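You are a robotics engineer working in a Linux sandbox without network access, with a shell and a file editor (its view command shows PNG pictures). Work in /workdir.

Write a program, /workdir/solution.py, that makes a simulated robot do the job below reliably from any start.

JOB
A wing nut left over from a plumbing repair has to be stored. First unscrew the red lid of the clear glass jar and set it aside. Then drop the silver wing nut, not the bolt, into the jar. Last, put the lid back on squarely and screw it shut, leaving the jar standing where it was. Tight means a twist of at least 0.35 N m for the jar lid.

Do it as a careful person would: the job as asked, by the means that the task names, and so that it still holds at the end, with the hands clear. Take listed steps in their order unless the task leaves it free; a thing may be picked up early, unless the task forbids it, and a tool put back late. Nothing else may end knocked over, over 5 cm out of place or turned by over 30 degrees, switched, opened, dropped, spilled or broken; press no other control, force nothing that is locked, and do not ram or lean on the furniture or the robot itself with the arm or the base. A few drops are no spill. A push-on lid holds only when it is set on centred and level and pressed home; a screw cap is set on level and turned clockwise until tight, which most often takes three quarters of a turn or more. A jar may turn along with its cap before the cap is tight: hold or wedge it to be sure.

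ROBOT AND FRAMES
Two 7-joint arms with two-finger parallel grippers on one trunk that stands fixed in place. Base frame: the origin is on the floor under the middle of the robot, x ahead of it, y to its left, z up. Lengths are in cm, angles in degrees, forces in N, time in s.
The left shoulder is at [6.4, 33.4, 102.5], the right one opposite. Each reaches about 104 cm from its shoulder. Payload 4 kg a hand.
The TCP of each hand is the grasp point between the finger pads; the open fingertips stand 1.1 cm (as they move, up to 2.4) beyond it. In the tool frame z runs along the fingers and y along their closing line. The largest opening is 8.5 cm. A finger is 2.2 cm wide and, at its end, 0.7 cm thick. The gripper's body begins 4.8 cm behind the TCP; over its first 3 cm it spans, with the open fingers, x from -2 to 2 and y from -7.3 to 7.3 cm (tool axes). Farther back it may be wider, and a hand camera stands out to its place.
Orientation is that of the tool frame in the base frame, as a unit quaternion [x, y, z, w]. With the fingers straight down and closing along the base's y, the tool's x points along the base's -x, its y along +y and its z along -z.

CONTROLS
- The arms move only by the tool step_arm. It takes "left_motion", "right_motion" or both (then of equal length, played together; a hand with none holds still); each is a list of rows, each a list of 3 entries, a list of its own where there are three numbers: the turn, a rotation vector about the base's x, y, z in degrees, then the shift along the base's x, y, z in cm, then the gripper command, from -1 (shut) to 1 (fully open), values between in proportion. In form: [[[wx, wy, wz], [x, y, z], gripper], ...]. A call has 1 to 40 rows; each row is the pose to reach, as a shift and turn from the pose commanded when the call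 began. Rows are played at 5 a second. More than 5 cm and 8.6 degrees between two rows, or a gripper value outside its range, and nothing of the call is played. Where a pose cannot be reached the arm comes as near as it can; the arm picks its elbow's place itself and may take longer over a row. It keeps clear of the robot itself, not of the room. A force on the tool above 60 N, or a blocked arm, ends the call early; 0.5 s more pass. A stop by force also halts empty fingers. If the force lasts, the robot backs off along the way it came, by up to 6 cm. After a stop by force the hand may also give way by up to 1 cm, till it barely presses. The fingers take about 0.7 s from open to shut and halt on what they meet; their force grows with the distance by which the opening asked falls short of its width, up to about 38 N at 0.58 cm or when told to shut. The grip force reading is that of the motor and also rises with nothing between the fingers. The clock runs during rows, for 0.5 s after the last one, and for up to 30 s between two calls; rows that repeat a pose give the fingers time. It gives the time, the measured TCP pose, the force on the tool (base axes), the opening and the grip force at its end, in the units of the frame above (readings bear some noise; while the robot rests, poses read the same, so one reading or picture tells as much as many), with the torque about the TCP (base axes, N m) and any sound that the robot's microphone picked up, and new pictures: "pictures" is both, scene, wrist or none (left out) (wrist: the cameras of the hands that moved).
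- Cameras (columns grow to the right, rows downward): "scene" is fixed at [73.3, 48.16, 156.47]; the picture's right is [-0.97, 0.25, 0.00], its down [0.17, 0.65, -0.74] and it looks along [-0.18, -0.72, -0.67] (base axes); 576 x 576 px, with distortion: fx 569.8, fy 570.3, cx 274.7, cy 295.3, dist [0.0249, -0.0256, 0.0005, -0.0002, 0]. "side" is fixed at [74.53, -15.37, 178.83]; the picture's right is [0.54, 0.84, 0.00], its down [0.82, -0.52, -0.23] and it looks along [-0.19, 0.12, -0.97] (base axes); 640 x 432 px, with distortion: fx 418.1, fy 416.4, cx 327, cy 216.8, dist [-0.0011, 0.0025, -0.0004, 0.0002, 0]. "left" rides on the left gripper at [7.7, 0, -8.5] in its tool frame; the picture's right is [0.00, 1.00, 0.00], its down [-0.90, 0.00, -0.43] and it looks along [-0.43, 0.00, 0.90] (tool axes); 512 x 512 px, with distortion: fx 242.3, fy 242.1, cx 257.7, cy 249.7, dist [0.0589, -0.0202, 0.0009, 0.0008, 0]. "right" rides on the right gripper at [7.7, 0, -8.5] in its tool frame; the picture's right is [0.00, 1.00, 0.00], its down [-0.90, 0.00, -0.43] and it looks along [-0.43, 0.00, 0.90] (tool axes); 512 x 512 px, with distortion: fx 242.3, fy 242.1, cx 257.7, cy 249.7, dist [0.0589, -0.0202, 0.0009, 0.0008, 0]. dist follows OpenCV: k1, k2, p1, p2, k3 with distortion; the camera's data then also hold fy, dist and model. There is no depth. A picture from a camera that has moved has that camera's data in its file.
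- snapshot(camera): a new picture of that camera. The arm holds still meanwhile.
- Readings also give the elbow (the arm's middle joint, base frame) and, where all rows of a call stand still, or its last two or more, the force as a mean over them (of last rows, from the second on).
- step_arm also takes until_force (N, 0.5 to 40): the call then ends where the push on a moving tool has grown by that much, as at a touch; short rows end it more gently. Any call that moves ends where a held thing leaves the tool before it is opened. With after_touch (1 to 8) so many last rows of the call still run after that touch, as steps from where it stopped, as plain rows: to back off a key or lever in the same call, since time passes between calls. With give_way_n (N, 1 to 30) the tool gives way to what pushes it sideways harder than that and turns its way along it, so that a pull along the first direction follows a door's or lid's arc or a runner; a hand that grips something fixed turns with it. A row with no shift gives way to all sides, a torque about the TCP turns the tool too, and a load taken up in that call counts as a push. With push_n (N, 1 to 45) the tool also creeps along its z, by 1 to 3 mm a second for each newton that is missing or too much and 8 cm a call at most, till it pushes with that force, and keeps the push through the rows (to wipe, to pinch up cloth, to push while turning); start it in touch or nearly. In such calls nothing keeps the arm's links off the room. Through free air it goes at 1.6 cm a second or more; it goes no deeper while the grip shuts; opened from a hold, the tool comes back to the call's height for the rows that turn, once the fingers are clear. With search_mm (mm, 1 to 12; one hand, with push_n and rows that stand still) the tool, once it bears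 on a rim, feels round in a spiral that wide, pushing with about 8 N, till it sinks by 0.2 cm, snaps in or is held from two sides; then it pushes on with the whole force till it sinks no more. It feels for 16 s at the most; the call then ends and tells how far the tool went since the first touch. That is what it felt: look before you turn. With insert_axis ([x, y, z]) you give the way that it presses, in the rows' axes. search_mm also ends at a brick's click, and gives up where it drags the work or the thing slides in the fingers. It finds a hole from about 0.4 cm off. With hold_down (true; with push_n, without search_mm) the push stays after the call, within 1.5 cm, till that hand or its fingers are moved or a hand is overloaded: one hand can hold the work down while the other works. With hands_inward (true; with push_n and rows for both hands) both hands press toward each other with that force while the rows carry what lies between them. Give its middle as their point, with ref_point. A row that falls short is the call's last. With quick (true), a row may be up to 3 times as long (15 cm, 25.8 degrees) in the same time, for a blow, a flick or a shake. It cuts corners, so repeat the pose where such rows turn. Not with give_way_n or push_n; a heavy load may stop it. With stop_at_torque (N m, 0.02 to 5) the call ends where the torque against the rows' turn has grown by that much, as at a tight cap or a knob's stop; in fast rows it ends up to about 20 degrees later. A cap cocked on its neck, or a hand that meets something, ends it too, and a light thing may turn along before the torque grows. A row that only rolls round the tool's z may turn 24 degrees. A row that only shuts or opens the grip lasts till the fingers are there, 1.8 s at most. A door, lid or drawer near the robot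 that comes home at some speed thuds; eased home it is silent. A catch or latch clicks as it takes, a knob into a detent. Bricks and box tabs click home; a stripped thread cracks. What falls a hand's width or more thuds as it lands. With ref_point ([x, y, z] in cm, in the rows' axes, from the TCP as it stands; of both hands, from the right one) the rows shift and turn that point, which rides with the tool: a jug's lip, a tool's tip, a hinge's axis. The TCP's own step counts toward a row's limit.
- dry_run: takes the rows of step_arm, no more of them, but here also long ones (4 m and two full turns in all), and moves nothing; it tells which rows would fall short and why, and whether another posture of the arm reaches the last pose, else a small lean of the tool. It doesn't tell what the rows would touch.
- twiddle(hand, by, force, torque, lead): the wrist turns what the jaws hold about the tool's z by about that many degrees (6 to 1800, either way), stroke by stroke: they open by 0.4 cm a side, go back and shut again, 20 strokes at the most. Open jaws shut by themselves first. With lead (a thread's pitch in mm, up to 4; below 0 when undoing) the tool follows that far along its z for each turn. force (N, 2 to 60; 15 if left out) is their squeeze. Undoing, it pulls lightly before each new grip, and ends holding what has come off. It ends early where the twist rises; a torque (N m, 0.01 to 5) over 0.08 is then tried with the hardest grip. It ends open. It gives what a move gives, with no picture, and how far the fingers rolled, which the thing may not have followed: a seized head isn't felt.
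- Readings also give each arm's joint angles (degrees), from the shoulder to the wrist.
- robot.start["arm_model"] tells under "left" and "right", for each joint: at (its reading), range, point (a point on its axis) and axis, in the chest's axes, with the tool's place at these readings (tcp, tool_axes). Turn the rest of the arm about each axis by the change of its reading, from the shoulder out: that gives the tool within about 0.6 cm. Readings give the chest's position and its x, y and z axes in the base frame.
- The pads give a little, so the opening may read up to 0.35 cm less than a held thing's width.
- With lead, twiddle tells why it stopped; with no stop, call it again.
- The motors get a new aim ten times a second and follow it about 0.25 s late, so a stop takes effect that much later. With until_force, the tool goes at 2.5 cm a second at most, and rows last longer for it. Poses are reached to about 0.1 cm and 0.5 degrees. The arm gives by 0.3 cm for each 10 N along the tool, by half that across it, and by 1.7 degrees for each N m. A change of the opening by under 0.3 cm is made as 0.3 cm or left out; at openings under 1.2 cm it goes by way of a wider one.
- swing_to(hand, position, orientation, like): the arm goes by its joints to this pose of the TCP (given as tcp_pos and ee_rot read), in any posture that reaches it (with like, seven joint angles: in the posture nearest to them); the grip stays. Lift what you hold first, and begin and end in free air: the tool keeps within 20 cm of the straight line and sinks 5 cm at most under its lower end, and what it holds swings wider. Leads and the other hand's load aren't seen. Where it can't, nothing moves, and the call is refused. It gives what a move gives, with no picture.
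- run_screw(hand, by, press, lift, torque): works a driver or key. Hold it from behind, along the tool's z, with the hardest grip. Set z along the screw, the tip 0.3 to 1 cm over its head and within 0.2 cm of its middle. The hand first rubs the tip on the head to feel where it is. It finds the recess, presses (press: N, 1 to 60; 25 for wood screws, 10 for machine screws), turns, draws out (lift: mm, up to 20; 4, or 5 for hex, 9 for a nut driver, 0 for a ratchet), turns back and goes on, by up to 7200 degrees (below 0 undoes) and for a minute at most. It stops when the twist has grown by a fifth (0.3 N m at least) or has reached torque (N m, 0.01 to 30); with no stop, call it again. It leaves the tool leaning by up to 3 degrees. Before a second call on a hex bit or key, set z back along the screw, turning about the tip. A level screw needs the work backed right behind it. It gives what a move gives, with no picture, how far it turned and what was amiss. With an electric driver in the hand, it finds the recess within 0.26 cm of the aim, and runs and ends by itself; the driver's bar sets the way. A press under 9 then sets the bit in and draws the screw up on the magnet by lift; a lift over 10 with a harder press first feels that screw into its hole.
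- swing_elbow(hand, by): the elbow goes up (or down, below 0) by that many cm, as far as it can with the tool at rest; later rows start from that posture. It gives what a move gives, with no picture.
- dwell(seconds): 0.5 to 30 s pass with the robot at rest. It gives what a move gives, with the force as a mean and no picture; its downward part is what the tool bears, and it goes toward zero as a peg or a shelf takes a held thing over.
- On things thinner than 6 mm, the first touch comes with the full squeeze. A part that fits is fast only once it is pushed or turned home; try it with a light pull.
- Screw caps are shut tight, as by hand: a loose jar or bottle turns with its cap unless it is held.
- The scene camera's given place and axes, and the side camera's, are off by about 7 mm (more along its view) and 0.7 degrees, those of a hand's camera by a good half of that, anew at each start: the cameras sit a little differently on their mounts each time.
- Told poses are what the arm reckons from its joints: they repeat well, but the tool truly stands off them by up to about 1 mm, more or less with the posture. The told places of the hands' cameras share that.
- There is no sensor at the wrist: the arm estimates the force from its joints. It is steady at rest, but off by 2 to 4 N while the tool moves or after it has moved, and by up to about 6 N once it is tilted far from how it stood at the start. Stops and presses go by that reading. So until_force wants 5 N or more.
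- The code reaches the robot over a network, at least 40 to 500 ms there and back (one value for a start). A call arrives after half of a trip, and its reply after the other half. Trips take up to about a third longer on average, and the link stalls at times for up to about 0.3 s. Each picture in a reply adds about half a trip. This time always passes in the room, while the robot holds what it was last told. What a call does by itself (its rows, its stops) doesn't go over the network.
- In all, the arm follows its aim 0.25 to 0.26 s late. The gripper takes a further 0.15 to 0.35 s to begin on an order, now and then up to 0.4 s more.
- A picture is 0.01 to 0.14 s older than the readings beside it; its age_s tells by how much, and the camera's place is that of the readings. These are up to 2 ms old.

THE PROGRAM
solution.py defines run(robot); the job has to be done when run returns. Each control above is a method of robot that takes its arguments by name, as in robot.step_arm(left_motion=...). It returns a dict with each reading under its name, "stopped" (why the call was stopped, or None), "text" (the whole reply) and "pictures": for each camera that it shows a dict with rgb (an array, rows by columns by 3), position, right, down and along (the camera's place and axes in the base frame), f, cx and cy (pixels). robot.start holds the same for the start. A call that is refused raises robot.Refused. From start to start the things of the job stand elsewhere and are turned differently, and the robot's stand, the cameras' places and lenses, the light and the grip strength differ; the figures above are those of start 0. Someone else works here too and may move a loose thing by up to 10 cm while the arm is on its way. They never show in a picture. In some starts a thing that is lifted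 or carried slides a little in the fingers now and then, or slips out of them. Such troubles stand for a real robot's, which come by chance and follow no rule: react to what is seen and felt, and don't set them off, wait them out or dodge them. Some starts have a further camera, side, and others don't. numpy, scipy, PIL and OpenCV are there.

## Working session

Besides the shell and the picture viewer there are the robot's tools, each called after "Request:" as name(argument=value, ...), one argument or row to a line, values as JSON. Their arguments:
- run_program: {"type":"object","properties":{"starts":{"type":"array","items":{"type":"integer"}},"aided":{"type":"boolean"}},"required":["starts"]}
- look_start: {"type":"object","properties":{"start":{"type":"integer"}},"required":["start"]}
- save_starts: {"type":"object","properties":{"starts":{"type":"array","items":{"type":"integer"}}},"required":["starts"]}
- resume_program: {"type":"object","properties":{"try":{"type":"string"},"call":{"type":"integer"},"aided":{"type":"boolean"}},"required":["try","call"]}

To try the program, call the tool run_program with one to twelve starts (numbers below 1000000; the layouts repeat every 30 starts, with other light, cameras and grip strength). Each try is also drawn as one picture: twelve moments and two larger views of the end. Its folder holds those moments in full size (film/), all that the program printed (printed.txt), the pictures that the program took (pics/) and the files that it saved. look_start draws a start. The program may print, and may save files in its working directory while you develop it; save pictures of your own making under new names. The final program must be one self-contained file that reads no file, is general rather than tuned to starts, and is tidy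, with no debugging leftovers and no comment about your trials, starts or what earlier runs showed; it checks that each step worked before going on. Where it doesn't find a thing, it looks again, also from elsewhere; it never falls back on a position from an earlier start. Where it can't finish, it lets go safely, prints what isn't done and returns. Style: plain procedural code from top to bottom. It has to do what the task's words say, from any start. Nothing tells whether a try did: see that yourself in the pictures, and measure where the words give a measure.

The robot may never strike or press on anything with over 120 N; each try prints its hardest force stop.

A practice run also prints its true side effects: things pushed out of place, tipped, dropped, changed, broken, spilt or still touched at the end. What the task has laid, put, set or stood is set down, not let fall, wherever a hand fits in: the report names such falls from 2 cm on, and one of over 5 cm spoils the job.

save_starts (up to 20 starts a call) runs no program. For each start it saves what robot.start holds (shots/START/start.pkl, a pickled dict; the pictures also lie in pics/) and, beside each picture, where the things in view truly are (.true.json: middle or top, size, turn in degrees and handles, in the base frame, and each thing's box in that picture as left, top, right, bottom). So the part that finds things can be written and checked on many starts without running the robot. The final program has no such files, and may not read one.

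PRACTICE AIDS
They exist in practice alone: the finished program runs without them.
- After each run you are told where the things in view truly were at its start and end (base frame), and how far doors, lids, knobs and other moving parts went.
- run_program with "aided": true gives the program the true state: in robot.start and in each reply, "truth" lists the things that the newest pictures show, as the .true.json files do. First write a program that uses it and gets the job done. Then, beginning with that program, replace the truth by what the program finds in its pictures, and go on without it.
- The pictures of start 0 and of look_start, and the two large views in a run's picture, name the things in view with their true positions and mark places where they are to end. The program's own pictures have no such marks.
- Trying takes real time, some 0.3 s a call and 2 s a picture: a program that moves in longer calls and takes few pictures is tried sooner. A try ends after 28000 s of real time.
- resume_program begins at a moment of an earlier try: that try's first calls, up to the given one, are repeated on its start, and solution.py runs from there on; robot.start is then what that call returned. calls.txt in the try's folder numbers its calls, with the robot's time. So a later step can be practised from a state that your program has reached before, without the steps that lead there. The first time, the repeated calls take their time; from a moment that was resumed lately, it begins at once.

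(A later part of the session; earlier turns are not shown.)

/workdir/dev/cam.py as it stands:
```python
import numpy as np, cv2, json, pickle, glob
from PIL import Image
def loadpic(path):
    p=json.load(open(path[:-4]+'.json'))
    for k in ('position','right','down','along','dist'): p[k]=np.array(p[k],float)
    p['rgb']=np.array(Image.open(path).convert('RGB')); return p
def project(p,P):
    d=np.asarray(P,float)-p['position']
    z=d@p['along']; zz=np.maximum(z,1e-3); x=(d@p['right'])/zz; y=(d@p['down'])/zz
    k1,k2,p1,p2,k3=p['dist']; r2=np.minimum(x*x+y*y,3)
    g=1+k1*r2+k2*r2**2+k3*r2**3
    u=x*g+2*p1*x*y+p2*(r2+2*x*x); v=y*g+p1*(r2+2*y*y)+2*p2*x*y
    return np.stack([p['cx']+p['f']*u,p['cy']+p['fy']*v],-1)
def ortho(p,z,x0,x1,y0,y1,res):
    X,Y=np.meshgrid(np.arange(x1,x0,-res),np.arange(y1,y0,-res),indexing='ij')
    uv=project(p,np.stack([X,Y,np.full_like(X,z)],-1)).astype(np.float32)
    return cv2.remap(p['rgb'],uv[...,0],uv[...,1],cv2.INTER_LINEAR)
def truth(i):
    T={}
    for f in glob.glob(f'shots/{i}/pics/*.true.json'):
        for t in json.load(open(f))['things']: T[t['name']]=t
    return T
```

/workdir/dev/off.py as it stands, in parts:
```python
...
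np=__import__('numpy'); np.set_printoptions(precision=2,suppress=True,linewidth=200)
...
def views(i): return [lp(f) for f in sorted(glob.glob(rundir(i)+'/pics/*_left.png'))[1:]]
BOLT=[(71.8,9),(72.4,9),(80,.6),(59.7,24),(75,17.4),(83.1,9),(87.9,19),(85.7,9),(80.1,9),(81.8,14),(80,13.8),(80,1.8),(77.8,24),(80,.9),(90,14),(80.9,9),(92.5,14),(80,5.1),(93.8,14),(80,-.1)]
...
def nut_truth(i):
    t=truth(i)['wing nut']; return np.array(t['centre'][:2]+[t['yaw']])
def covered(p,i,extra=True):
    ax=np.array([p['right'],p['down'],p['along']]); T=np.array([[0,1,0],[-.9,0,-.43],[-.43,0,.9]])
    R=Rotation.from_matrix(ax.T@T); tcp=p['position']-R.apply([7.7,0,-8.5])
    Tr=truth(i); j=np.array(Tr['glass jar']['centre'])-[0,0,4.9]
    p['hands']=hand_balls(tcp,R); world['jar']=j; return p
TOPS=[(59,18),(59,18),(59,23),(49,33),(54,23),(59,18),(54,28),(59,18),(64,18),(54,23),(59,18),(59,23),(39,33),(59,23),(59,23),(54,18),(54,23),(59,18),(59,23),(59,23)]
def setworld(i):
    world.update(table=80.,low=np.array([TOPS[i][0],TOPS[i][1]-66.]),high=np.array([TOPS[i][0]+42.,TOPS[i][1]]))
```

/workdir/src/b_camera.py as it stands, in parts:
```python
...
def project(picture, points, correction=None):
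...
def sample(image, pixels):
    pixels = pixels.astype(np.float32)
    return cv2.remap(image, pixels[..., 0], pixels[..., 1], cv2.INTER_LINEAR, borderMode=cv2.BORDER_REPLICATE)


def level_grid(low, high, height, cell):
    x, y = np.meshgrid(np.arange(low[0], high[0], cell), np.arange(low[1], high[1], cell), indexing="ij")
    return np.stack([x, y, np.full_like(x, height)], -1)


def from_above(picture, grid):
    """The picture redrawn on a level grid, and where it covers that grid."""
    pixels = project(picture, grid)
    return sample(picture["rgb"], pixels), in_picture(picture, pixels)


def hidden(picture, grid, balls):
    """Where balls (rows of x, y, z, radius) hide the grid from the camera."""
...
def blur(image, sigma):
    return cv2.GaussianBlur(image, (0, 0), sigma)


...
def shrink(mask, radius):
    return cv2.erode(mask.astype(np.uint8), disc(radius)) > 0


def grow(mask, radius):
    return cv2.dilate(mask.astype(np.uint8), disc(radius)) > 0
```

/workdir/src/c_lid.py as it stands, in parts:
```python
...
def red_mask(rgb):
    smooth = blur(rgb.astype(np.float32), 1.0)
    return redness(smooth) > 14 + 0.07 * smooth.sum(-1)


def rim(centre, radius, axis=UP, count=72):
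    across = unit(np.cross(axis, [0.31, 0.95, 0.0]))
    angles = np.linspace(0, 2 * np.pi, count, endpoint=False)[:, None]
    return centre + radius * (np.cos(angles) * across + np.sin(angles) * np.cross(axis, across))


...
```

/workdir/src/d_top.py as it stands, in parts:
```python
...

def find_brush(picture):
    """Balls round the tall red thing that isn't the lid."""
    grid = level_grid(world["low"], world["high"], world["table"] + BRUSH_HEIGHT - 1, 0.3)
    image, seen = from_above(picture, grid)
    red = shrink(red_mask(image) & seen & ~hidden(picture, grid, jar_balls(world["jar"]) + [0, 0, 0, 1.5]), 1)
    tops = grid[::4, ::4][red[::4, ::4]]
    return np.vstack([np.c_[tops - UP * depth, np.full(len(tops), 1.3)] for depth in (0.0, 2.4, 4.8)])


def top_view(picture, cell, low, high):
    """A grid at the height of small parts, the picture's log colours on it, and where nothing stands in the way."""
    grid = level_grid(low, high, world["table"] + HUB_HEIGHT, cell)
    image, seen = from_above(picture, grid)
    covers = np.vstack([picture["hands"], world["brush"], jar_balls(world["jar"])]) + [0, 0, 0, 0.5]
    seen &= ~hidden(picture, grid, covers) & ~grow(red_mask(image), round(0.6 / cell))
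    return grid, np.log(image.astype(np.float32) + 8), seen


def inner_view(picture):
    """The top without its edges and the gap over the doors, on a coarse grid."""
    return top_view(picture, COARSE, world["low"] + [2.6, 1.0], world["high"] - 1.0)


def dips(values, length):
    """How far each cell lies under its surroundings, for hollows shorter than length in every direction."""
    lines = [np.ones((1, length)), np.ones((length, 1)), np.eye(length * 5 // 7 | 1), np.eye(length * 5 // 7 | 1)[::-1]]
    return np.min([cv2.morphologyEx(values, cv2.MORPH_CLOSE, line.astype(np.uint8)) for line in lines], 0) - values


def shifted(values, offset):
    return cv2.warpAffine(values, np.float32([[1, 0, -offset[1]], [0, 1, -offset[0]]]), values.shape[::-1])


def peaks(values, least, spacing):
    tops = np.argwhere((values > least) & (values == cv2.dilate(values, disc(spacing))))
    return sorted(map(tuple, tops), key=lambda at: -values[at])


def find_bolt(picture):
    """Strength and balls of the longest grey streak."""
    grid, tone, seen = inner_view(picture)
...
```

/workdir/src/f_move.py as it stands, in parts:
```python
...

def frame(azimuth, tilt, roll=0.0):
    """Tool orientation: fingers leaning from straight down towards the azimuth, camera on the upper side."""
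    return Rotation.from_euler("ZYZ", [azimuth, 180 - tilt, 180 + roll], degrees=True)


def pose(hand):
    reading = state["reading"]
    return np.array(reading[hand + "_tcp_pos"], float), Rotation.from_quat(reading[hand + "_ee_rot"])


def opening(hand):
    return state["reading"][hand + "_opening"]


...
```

View /workdir/dev/m.png

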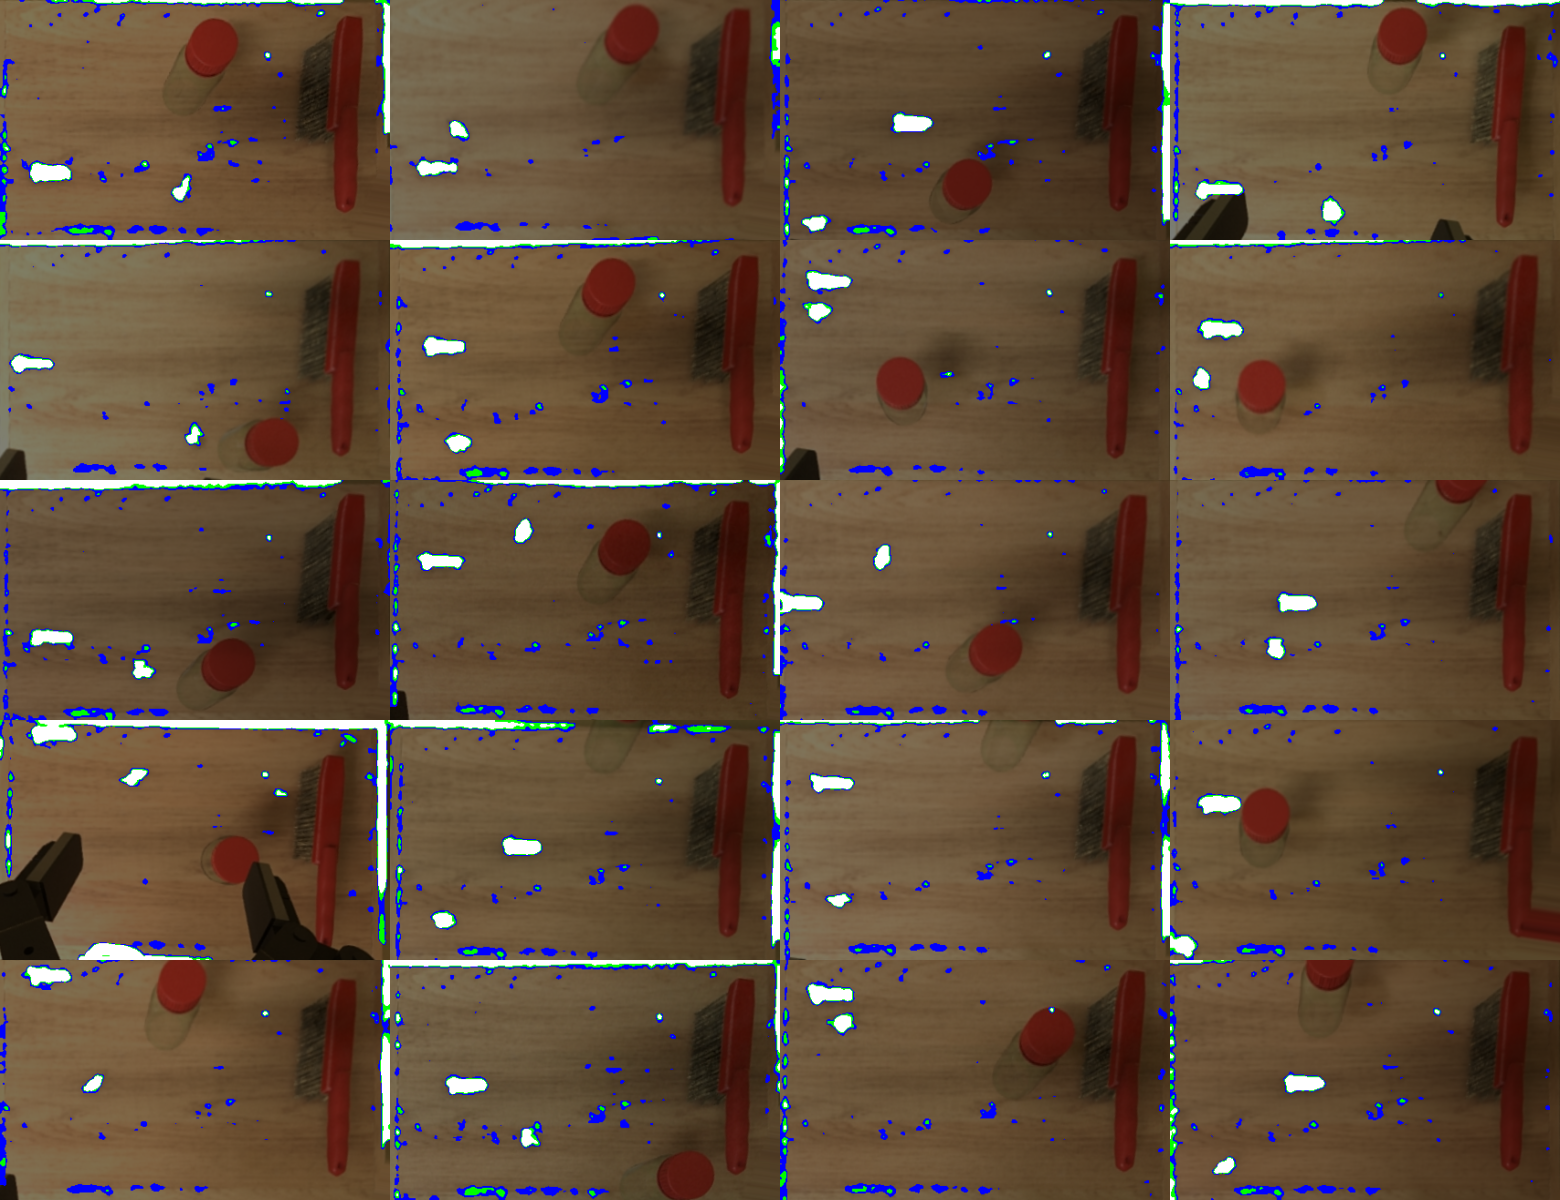

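```bash
cd /workdir; python3 - <<'E'
s=open('/workdir/src/d_top.py').read()
a=s.index('def find_brush')
s=s[:a]+'''def find_brush(picture):
    """Balls round the tall red thing that isn't the lid."""
    grid = level_grid(world["low"], world["high"], world["table"] + BRUSH_HEIGHT - 1, 0.3)
    image, seen = from_above(picture, grid)
    red = shrink(red_mask(image) & seen & ~hidden(picture, grid, jar_balls(world["jar"]) + [0, 0, 0, 1.5]), 1)
    tops = grid[::4, ::4][red[::4, ::4]]
    return np.vstack([balls_at(tops - UP * depth, 1.3) for depth in (0.0, 2.4, 4.8)])


def top_view(picture, cell, low, high):
    """A grid at the height of small parts, the picture's log colours on it, and where nothing stands in the way."""
    grid = level_grid(low, high, world["table"] + HUB_HEIGHT, cell)
    image, seen = from_above(picture, grid)
    covers = np.vstack([picture["arms"], world["brush"], jar_balls(world["jar"])]) + [0, 0, 0, 0.5]
    seen &= ~hidden(picture, grid, covers) & ~grow(red_mask(image), round(0.6 / cell))
    return grid, np.log(image.astype(np.float32) + 8), seen


def dips(values, length):
    """How far each cell lies under its surroundings, for hollows shorter than length in every direction."""
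    slant = np.eye(length * 5 // 7 | 1)
    lines = [np.ones((1, length)), np.ones((length, 1)), slant, slant[::-1]]
    return np.min([cv2.morphologyEx(values, cv2.MORPH_CLOSE, line.astype(np.uint8)) for line in lines], 0) - values


def note_parts(picture):
    """Bring the list of small metal parts up to date wherever this picture shows the top; likeliest nut first."""
    cell = 0.15
    grid, tone, seen = top_view(picture, cell, world["low"] + [2.4, 0.9], world["high"] - 0.9)
    seen = shrink(seen, 3)
    detail = blur(np.abs(blur(tone[..., 2], 0.8) - blur(tone[..., 2], 3.0)) * seen, 2.0)
    darkness = dips(blur(tone.mean(-1), 1.2), 15) * seen
    count, labels = cv2.connectedComponents((detail > 0.055).astype(np.uint8))
    fresh = []
    for label in range(1, count):
        inside = labels == label
        cells, dark = grid[inside], darkness[inside]
        width, length = sorted(cv2.minAreaRect(cells[:, :2].astype(np.float32))[1])
        if len(cells) * cell ** 2 > 1.2 and width > 0.9 and length < 14 and dark.max() > 0.2:
            fresh.append({"at": cells[dark.argmax()], "middle": cells.mean(0), "length": length,
                          "balls": balls_at(grid[::4, ::4][inside[::4, ::4]], 1.0),
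                          "promise": dark.max() - 0.2 * np.clip(length - 5.0, 0, 1.5)})
    plain = grid[shrink(seen, 12)]
    kept = [part for part in world["parts"] if all(apart(part["middle"], new["middle"]) > 2.0 for new in fresh)
            and not (np.abs(plain - part["at"])[:, :2].max(1) < cell).any()]
    world["parts"] = sorted(kept + fresh, key=lambda part: -part["promise"])


def find_hub(picture, near):
    """Middle of a standing nut (a black hole in a grey ring) close to a given place, or None."""
    cell = 0.05
    grid, tone, seen = top_view(picture, cell, near[:2] - 2.5, near[:2] + 2.5)
    light, colour = blur(tone.mean(-1), 1.5), blur(tone[..., 0] - tone[..., 2], 1.5)
    offsets = np.round(rim(np.zeros(3), HUB_RING / cell, count=12)[:, :2]).astype(int)
    ring_light = np.sort([np.roll(light, offset, (0, 1)) for offset in offsets], 0)[2]
    ring_colour = np.sort([np.roll(colour, offset, (0, 1)) for offset in offsets], 0)[-3]
    hole = blur((ring_light - blur(light, 2.0)) * seen, 1.5)[10:-10, 10:-10]
    at = tuple(np.add(np.unravel_index(hole.argmax(), hole.shape), 10))
    greyness = 1 - ring_colour[at] / max(np.median(colour), 0.2)
    state["hub"] = (round(float(hole.max()), 2), round(float(greyness), 2))  # DEV
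    return grid[at] if hole.max() > 0.5 and hole.max() + greyness > 0.95 else None


def wing_direction(picture, hub):
    """Bearing of a standing nut's wings, which show as two thin ridges on either side of the hub."""
    tone = np.log(blur(picture["rgb"].astype(np.float32), 0.6) + 8)
    radii = np.linspace(0.8, 1.8, 11)[:, None, None]
    across = np.arange(-7, 8)[:, None] * 0.05
    sides = []
    for angle in range(0, 360, 3):
        points = hub + radii * heading(angle) + across * heading(angle + 90) + UP * 0.65 * (radii - 0.7)
        profile = sample(tone, project(picture, points))
        left, middle, right = profile[:, :-10], profile[:, 5:-5], profile[:, 10:]
        ridge = np.abs(2 * middle - left - right) - np.abs(left - right)
        sides.append(np.sqrt(np.maximum(ridge, 0).mean(-1).max(-1)).mean())
    both = np.multiply(sides[:60], sides[60:])
    return 3.0 * (both + np.roll(both, 1) + np.roll(both, -1)).argmax()


'''
open('/workdir/src/d_top.py','w').write(s)
E
cat > src/a_head.py <<'E'
"""Store a wing nut in a screw-top glass jar.

The right hand holds the jar from the side, and brings it within reach of the left hand if need be.
The left hand unscrews the lid, sets it aside, fetches the nut and screws the lid back on.
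Lengths are in cm, angles in degrees, forces in N and twists in N m, all in the base frame.
"""
import cv2
import numpy as np
from scipy.optimize import least_squares
from scipy.spatial.distance import cdist
from scipy.spatial.transform import Rotation

# Sizes of the things.
JAR_RADIUS, JAR_HEIGHT, CLOSED_HEIGHT = 3.6, 9.8, 10.1
LID_RADIUS, LID_HEIGHT, THREAD_PITCH = 3.05, 1.5, 0.3
COLLAR_RADIUS, COLLAR_LEVEL = 3.02, 8.45
HUB_HEIGHT, HUB_RING = 0.9, 0.47
BRUSH_HEIGHT = 7.8
# The cabinet's top, its distance from the walls behind it and to its right, and the ledge that overhangs it.
TOP_SIZE = np.array([42.0, 66.0])
BACK_GAP, SIDE_GAP, LEDGE_DEPTH, LEDGE_HEIGHT = 1.5, 15.0, 8.5, 38.0
# The robot.
SHOULDER = {"left": np.array([6.4, 33.4, 102.5]), "right": np.array([6.4, -33.4, 102.5])}
UPPER_ARM, FOREARM, WRIST_LENGTH, LONGEST_SPAN = 42.1, 31.4, 30.9, 72.3
FULL_OPENING = 8.5
# How the right hand holds the jar.
HOLD_HEIGHT, HOLD_TILT = 5.2, 78.0

UP = np.array([0.0, 0.0, 1.0])
NO_BALLS = np.zeros((0, 4))

state = {}  # the robot: latest readings, grip commands, camera corrections and what the hands hold
world = {}  # what has been seen so far


def unit(vector):
    return np.asarray(vector, float) / np.linalg.norm(vector)


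def heading(angle):
    return np.array([np.cos(np.radians(angle)), np.sin(np.radians(angle)), 0.0])


def bearing(vector):
    return float(np.degrees(np.arctan2(vector[1], vector[0])))


def about(axis, angle):
    return Rotation.from_rotvec(unit(axis) * np.radians(angle))


def angle_between(a, b):
    return float(np.degrees(np.arccos(np.clip(unit(a) @ unit(b), -1, 1))))


def apart(a, b):
    """Horizontal distance."""
    return float(np.hypot(a[0] - b[0], a[1] - b[1]))


E
cat > src/e_model.py <<'E'
# ---------------------------------------------------------------- reach and room: arms and things as balls

def frame(azimuth, tilt=0.0):
    """Tool orientation: fingers leaning from straight down towards the azimuth, camera on the upper side."""
    return Rotation.from_euler("ZYZ", [azimuth, 180 - tilt, 180], degrees=True)


def fingertip(width):
    """How far the fingertips stand beyond the TCP at this opening."""
    return float(np.interp(width, [1.2, 4.2, 6.1, FULL_OPENING], [2.4, 2.15, 1.8, 1.1]))


def wrist_and_elbow(hand, position, rotation):
    wrist = position - rotation.apply([0, 0, WRIST_LENGTH])
    span = wrist - SHOULDER[hand]
    length = np.linalg.norm(span)
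    along = min((UPPER_ARM ** 2 - FOREARM ** 2 + length ** 2) / (2 * length), UPPER_ARM)
    upward = unit(UP - span * span[2] / length ** 2)
    return wrist, SHOULDER[hand] + span * along / length + upward * np.sqrt(UPPER_ARM ** 2 - along ** 2)


def spare_reach(hand, position, rotation):
    """Roughly how many cm a pose lies inside the arm's working range; negative outside it."""
    wrist, elbow = wrist_and_elbow(hand, position, rotation)
    span = np.linalg.norm(wrist - SHOULDER[hand])
    bend = angle_between(wrist - elbow, rotation.apply(UP))
    return min(LONGEST_SPAN - span, span - 26, wrist[0] - 20, (114 - bend) / 2, (bend - 10) / 2)


def leaned(position, rotation):
    """The left hand's orientation, leant away from its shoulder just enough to reach a position with ease."""
    axis = np.cross(position - SHOULDER["left"], UP)
    leans = [about(axis, angle) * rotation for angle in range(0, 61, 3)]
    spare = np.minimum([spare_reach("left", position, lean) for lean in leans], 1.0)
    return leans[int(spare.argmax())]


def balls_at(centres, radius):
    centres = np.reshape(centres, (-1, 3))
    return np.c_[centres, np.full(len(centres), radius)]


def arm_balls(hand, position, rotation, width=FULL_OPENING, load=NO_BALLS):
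    """The hand with its camera, its load (given in the tool's frame) and the forearm."""
    finger, knuckle, tip = width / 2 + 0.4, 3.0 + 0.26 * width, fingertip(width)
    half = [[0, finger, tip - 0.6, 1.0], [0, finger + 0.2, tip - 2.2, 1.2], [0, knuckle - 0.3, -3.6, 1.9],
            [0, knuckle, -6.6, 2.2], [0, 2.2, -7.6, 2.6], [-4.1, 1.2, -9.6, 1.4], [8.1, 0.7, -9.9, 2.1],
            [5.8, 2.6, -15.3, 2.4]]
    middle = [[4.6, 0, -11.2, 2.0], [0, 0, -11.5, 3.8]] + [[0, 0, z, 4.6] for z in (-16.5, -21, -26)]
    balls = np.vstack([half, np.multiply(half, [1, -1, 1, 1]), middle, load])
    balls[:, :3] = position + rotation.apply(balls[:, :3])
    return np.vstack([balls, balls_at(np.linspace(*wrist_and_elbow(hand, position, rotation), 7), 5.0)])


def jar_balls(foot):
    return balls_at(foot + np.outer([1.5, 4.5, 7.3], UP), 3.9)


def lid_balls(top):
    return balls_at(np.vstack([rim(top, 2.3, count=10), top]) - UP * LID_HEIGHT / 2, 1.0)


def clutter(but=None):
    """All that lies on the top besides the jar, leaving out the small part (or the lid) at a given place."""
    things = [(part["at"], part["balls"]) for part in world["parts"]]
    if world["lid"] is not None:
        things.append((world["lid"], lid_balls(world["lid"])))
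    return np.vstack([world["brush"]] + [balls for at, balls in things if but is None or apart(at, but) > 1.5])


def room(balls, obstacles):
    """Smallest gap from some balls to the obstacles, the walls and the ledge."""
    x, y, z, radius = balls.T
    back, side = world["high"][0], world["low"][1]
    ledge = np.hypot(np.maximum(back - LEDGE_DEPTH - x, 0), np.maximum(world["table"] + LEDGE_HEIGHT - z, 0))
    gaps = np.min([back + BACK_GAP - x, y - side + SIDE_GAP, ledge], 0)
    if len(obstacles):
        gaps = np.minimum(gaps, (cdist(balls[:, :3], obstacles[:, :3]) - obstacles[:, 3]).min(1))
    return float((gaps - radius).min())


def edge_distance(place):
    return float(min((place[:2] - world["low"]).min(), (world["high"] - place[:2]).min()))


def between(start, end, count):
    """Poses on the straight way from one pose to another."""
    spin = (end[1] * start[1].inv()).as_rotvec()
    return [(start[0] + part * (end[0] - start[0]), Rotation.from_rotvec(part * spin) * start[1])
            for part in np.linspace(0, 1, count)]


# ---------------------------------------------------------------- choosing places and grips

def lack(value, wanted, least):
    """A cost that is nil from the wanted value up, and prohibitive under the least."""
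    return 3 * (max(wanted - value, 0) / (wanted - least)) ** 2 + 50 * (value < least)


def cheapest(options, further_cost):
    """The (cost, option) that is least once further_cost, which is slow to work out, has been added."""
    best = (np.inf, None)
    for cost, option in sorted(options, key=lambda entry: entry[0]):
        if cost >= min(best[0], 50):
            break
        cost += further_cost(*option)
        if cost < best[0]:
            best = (cost, option)
    return best


def hold_pose(foot, azimuth):
    return foot + UP * HOLD_HEIGHT, frame(azimuth, HOLD_TILT)


def holder_balls(foot, azimuth):
    return np.vstack([jar_balls(foot), arm_balls("right", *hold_pose(foot, azimuth))])


def hold_cost(foot, azimuth):
    position, rotation = hold_pose(foot, azimuth)
    spare = min(spare_reach("right", position + shift, rotation) for shift in (0, 12 * UP - 4 * heading(azimuth)))
    gap = room(arm_balls("right", position, rotation), clutter())
    return lack(spare, 6, 0) + lack(gap, 2.0, -0.3) + abs(azimuth - 15) / 40


def carry_lift(foot, azimuth, goal, goal_azimuth):
    """How high to carry the jar: just off the top if the way is free, else over the small things; None if barred."""
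    way = [holder_balls(foot + part * (goal - foot), azimuth + part * (goal_azimuth - azimuth))
           for part in np.linspace(0, 1, 3 + int(apart(foot, goal) / 2.5))]
    if min(room(balls + [0, 0, 0.8, 0], clutter()) for balls in way) > 0.8:
        return 0.8
    gaps = [room(balls + [0, 0, 2.8, 0], world["brush"]) for balls in way]
    return 2.8 if min(gaps) >= min(gaps[0], gaps[-1], 1.0) - 0.3 else None


def pinch_pose(middle, azimuth, tilt, width):
    """Pose from which the fingers, shut to this width, take a low thing by their tips and just miss the top."""
    rotation = frame(azimuth, tilt)
    position = middle - rotation.apply([-0.7 * min(tilt / 45, 1), 0, fingertip(width) - 0.4])
    position[2] = world["table"] + 0.3 - rotation.apply([-1.1, 0, fingertip(width)])[2]
    return position, rotation


def choose_pinch(middle, width, opened, obstacles, long_way=None):
    """Cost and (azimuth, tilt) of the best grip on a low thing; the fingers shut across its long way, if it has one."""
    outward = bearing(middle - SHOULDER["left"])
    options = []
    for azimuth in outward + np.arange(-90, 91, 10):
        skew = 0 if long_way is None else abs((azimuth - long_way + 90) % 180 - 90)
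        for tilt in range(0, 61, 5):
            position, rotation = pinch_pose(middle, azimuth, tilt, width)
            spare = min(spare_reach("left", position + UP * lift, rotation) for lift in (0, 4))
            cost = lack(spare, 2, 0) + lack(-skew, -10, -60) + tilt / 30 + abs(azimuth - outward) / 180
            options.append((cost, (azimuth, tilt)))
    return cheapest(options, lambda azimuth, tilt: lack(
        room(arm_balls("left", *pinch_pose(middle, azimuth, tilt, width), opened), obstacles), 2.5, 0))


def free_spots(height, rim_radius):
    """Places on the top that the left hand can work on from straight above at this height, with their costs."""
    grid = level_grid(world["low"] + rim_radius + 1.2, world["high"], world["table"], 1.6).reshape(-1, 3)
    grid[:, 1] += world["high"][1] - rim_radius - 1.2 - grid[:, 1].max()
    return [(spot_cost(spot, height, rim_radius), spot) for spot in grid]


def spot_cost(spot, height, rim_radius):
    return lack(spare_reach("left", spot + UP * height, frame(0)), 4, 0) + lack(edge_distance(spot) - rim_radius, 4, 1)


def choose_lid_spot(foot, azimuth, spots):
    """Cost and (place, hand's azimuth) for setting the lid aside while the jar is held at foot."""
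    obstacles = np.vstack([clutter(), holder_balls(foot, azimuth)])
    options = [(cost + apart(spot, foot) / 40 + lack(apart(spot, world["nut"]), 14, 6.5), (spot,))
               for cost, spot in spots if cost < 50 and apart(spot, foot) > 8]
    yaws = {}

    def crowding(spot):
        top = spot + UP * LID_HEIGHT
        gap = min(room(lid_balls(top), obstacles), room(arm_balls("left", top + 12 * UP, frame(0)), NO_BALLS))
        if gap < 1:
            return 50
        cost, yaws[tuple(spot)] = min((lack(min(gap, room(arm_balls("left", top + 0.5 * UP, frame(yaw)), obstacles)), 4, 1)
                                       + abs(yaw) / 200, yaw) for yaw in range(-80, 81, 20))
        return cost

    cost, option = cheapest(options, crowding)
    return (cost, (option[0], yaws[tuple(option[0])])) if cost < 50 else (50, None)


def choose_work_spot(foot, azimuth):
    """Where the jar should stand, and from which side it is held, so that the left hand gets at it and at the nut."""
    nut, height = world["nut"], CLOSED_HEIGHT + 2.4
    outward = bearing(nut - SHOULDER["left"])
    at_nut = np.vstack([arm_balls("left", nut + UP, leaned(nut + UP, frame(outward + turn)), 4.5) for turn in (-45, 45)])
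    lid_spots = free_spots(LID_HEIGHT + 1, LID_RADIUS)
    options = [(spot_cost(foot, height, JAR_RADIUS) + lack(apart(foot, nut), 17, 6), (foot, azimuth))]
    for cost, spot in free_spots(height, JAR_RADIUS):
        cost += 1.0 + apart(spot, foot) / 25 + lack(apart(spot, nut), 17, 6)
        options += [(cost + abs(side - 15) / 40, (spot, side)) for side in range(-30, 46, 15)]

    def crowding(spot, side):
        balls = holder_balls(spot, side)
        cost = hold_cost(spot, side) - abs(side - 15) / 40 + lack(room(balls, at_nut), 3, -4)
        cost += lack(room(arm_balls("left", spot + UP * (height + 4), frame(side)), NO_BALLS), 5, 1)
        if cost < 50 and spot is not foot:
            cost += lack(room(jar_balls(spot), clutter()), 3, 0.8)
            cost += {0.8: 0, 2.8: 0.7, None: 50}[carry_lift(foot, azimuth, spot, side)]
        if cost < 50 and world["lid"] is None:
            cost += max(choose_lid_spot(spot, side, lid_spots)[0] - 1, 0)
        return cost

    cost, option = cheapest(options, crowding)
    state["work_cost"] = cost  # DEV
    return option if cost < 50 else None


E
python3 - <<'E'
s=open('/workdir/src/f_move.py').read()
a=s.index('def frame'); b=s.index('def pose')
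open('/workdir/src/f_move.py','w').write(s[:a]+s[b:])
s=open('/workdir/dev/off.py').read()
s=s.replace("p['hands']=hand_balls(tcp,R)","p['arms']=arm_balls('left',tcp,R)").replace("world.update(table=80.,","world.update(table=80.,lid=None,parts=[],brush=NO_BALLS,")
open('/workdir/dev/off.py','w').write(s)
E
cat > dev/t4.py <<'E'
exec(open('dev/off.py').read())
for i in range(20):
    setworld(i); n=nut_truth(i); V=[covered(p,i) for p in views(i)]
    world['brush']=np.vstack([find_brush(p) for p in V[:2]])
    for p in V[:2]: note_parts(p)
    o=' '.join(('N' if apart(q['at'],n)<1.5 else 'B' if apart(q['at'],BOLT[i])<4.2 else '?')+f"{q['promise']:.2f}/{q['length']:.1f}" for q in world['parts'])
    world['nut']=world['parts'][0]['at']; foot=world['jar']; t=time.time()
    c,az=min((hold_cost(foot,a),a) for a in range(-60,61,5))
    w=choose_work_spot(foot,az); t=time.time()-t
    if w is None: print(i,o,'NO SPOT'); continue
    l=choose_lid_spot(*w,free_spots(2.5,LID_RADIUS))
    pc,pi=choose_pinch(world['nut'],1.2,4.5,np.vstack([clutter(world['nut']),holder_balls(*w),lid_balls(l[1][0]+1.5*UP)]),n[2])
    print(i,o,'| jar',foot[:2],f'az {az} c{c:.1f} ->',w[0][:2].round(1),w[1],f"c{state['work_cost']:.1f} lift",carry_lift(foot,az,*w),'lid',l[1][0][:2].round(1),l[1][1],f'c{l[0]:.1f} nut',n[:2],f'c{pc:.1f} az {pi[0]:.0f} t{pi[1]} skew {(pi[0]-n[2]+90)%180-90:.0f} {t:.1f}s')
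E
python3 dev/t4.py
```

```text
0 N0.64/3.9 B0.14/6.6 | jar [ 85.2 -13.6] az 15 c0.0 -> [63.8 13.2] 15 c6.1 lift 2.8 lid [64.8 -0.7] -80 c1.3 nut [ 69.1 -12.9] c0.7 az -26 t20 skew -13 2.2s
1 N0.49/2.9 B0.06/6.5 | jar [ 86.1 -18. ] az 15 c0.0 -> [65.4 11.6] 0 c5.0 lift 2.8 lid [66.4 -0.7] -80 c1.2 nut [78.4  5.5] c1.5 az 20 t20 skew -27 1.4s
2 N0.47/3.8 B0.10/5.8 | jar [67.5 -6.2] az 15 c0.0 -> [65.4  2.2] 15 c3.7 lift 0.8 lid [72.8 15.5] 0 c2.1 nut [63.9 16.5] c0.5 az 64 t0 skew -15 0.5s
3 N0.64/3.7 B0.08/7.6 | jar [79.  -3.9] az 15 c0.0 -> [66.6 17. ] 0 c3.0 lift 0.8 lid [61.3 -6.5] 0 c0.7 nut [56.1  6. ] c0.7 az -119 t0 skew 20 4.3s
4 N0.64/3.1 B0.11/6.9 | jar [ 61.2 -17.4] az -15 c0.8 -> [62.   5.4] 15 c2.8 lift 2.8 lid [66.2 15.5] 40 c1.0 nut [63.  -9.7] c0.7 az 13 t10 skew -10 4.3s
5 N0.76/4.2 B0.02/6.4 | jar [ 85.5 -13.9] az 15 c0.0 -> [63.8 -2.8] 15 c11.3 lift 0.8 lid [72.8 12.1] 0 c4.5 nut [67.4  6.9] c0.5 az 56 t0 skew -9 0.5s
6 N0.77/3.8 B0.20/7.2 | jar [68.7  6.1] az 15 c0.0 -> [66.8  8.8] 15 c1.1 lift 0.8 lid [69.5 20.5] 40 c0.5 nut [83.  20.9] c2.9 az 21 t20 skew -43 0.1s
7 N0.65/2.9 B-0.02/6.9 | jar [72.8  2.4] az 15 c0.0 -> [65.4  0.4] 15 c3.2 lift 0.8 lid [64.8 12.1] 60 c1.2 nut [77.7 12.4] c0.6 az 3 t10 skew -21 0.9s
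8 N0.89/3.1 B0.12/6.3 | jar [ 71.9 -15.7] az 15 c0.0 -> [68.8 13.2] 15 c9.4 lift 2.8 lid [69.8  2.5] -60 c4.8 nut [74.6 -6. ] c2.1 az 10 t25 skew -39 0.7s
9 N0.69/4.0 B0.13/6.8 | jar [ 78.8 -12.6] az 15 c0.0 -> [62. -1.] 15 c1.8 lift 0.8 lid [69.5 10.7] 0 c0.4 nut [86.5  0.4] c1.2 az -22 t35 skew -4 0.1s
10 N0.62/3.8 B0.05/7.3 | jar [ 69.6 -13.9] az 15 c0.0 -> [65.4  2. ] 15 c2.9 lift 0.8 lid [71.2 12.1] 20 c1.2 nut [87.   0.5] c1.2 az -22 t35 skew -8 0.8s
11 N0.65/3.2 B0.08/5.8 | jar [ 92.2 -20.1] az -25 c1.0 -> [65.4 16.6] 15 c5.1 lift 2.8 lid [64.8 -2.1] 0 c1.8 nut [72.6  5.2] c0.6 az 27 t10 skew -11 0.8s
12 N1.13/4.0 | jar [57.3 -5.2] az 5 c0.9 -> [57.3 -5.2] 5 c0.7 lift 0.8 lid [56.1 12.7] 0 c0.4 nut [70.7 10.1] c0.8 az -60 t15 skew 15 0.2s
13 N0.67/3.2 B0.17/5.7 | jar [ 96.2 -13.3] az 15 c0.1 -> [65.4  3.8] 0 c9.3 lift 2.8 lid [64.8 -6.9] -80 c4.4 nut [67.8 13.9] c0.4 az 52 t0 skew -4 2.0s
14 N0.75/3.8 B0.20/6.9 | jar [ 95.6 -15. ] az 10 c0.1 -> [65.4  2.2] 15 c6.7 lift 0.8 lid [64.8 17.2] -20 c3.6 nut [70.9 12.6] c0.5 az -78 t0 skew 14 1.3s
15 N0.40/4.6 B-0.01/6.6 | jar [74.8  1.8] az 15 c0.0 -> [62.  -1.2] 15 c1.6 lift 0.8 lid [69.5  8.9] 20 c0.5 nut [58.4 14.9] c0.3 az 41 t0 skew -10 0.1s
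16 N0.85/3.7 | jar [84.2 -5.9] az 15 c0.0 -> [62. -1.] 15 c2.0 lift 0.8 lid [61.4 15.5] 0 c0.4 nut [74.9  6.5] c0.4 az -41 t10 skew 8 0.1s
17 N1.01/2.7 B0.09/6.1 | jar [ 63.9 -24.4] az -20 c0.9 -> [65.4 11.6] 15 c5.5 lift 0.8 lid [66.4  0.9] -60 c3.6 nut [71.3 -5.4] c1.9 az 19 t20 skew -29 2.6s
18 N0.74/3.6 B0.22/7.1 | jar [ 81.  -16.4] az 5 c0.2 -> [67. 15.] 15 c2.4 lift 0.8 lid [66.4 -0.5] -40 c1.0 nut [89.2 12. ] c4.2 az -34 t35 skew 36 0.3s
19 N1.05/3.8 B0.03/6.2 | jar [91.2 -3.2] az 25 c0.3 -> [65.4  2.2] 15 c7.6 lift 2.8 lid [74.4 17.2] 0 c3.8 nut [66.9 12.8] c0.6 az -58 t0 skew -5 1.4s
```

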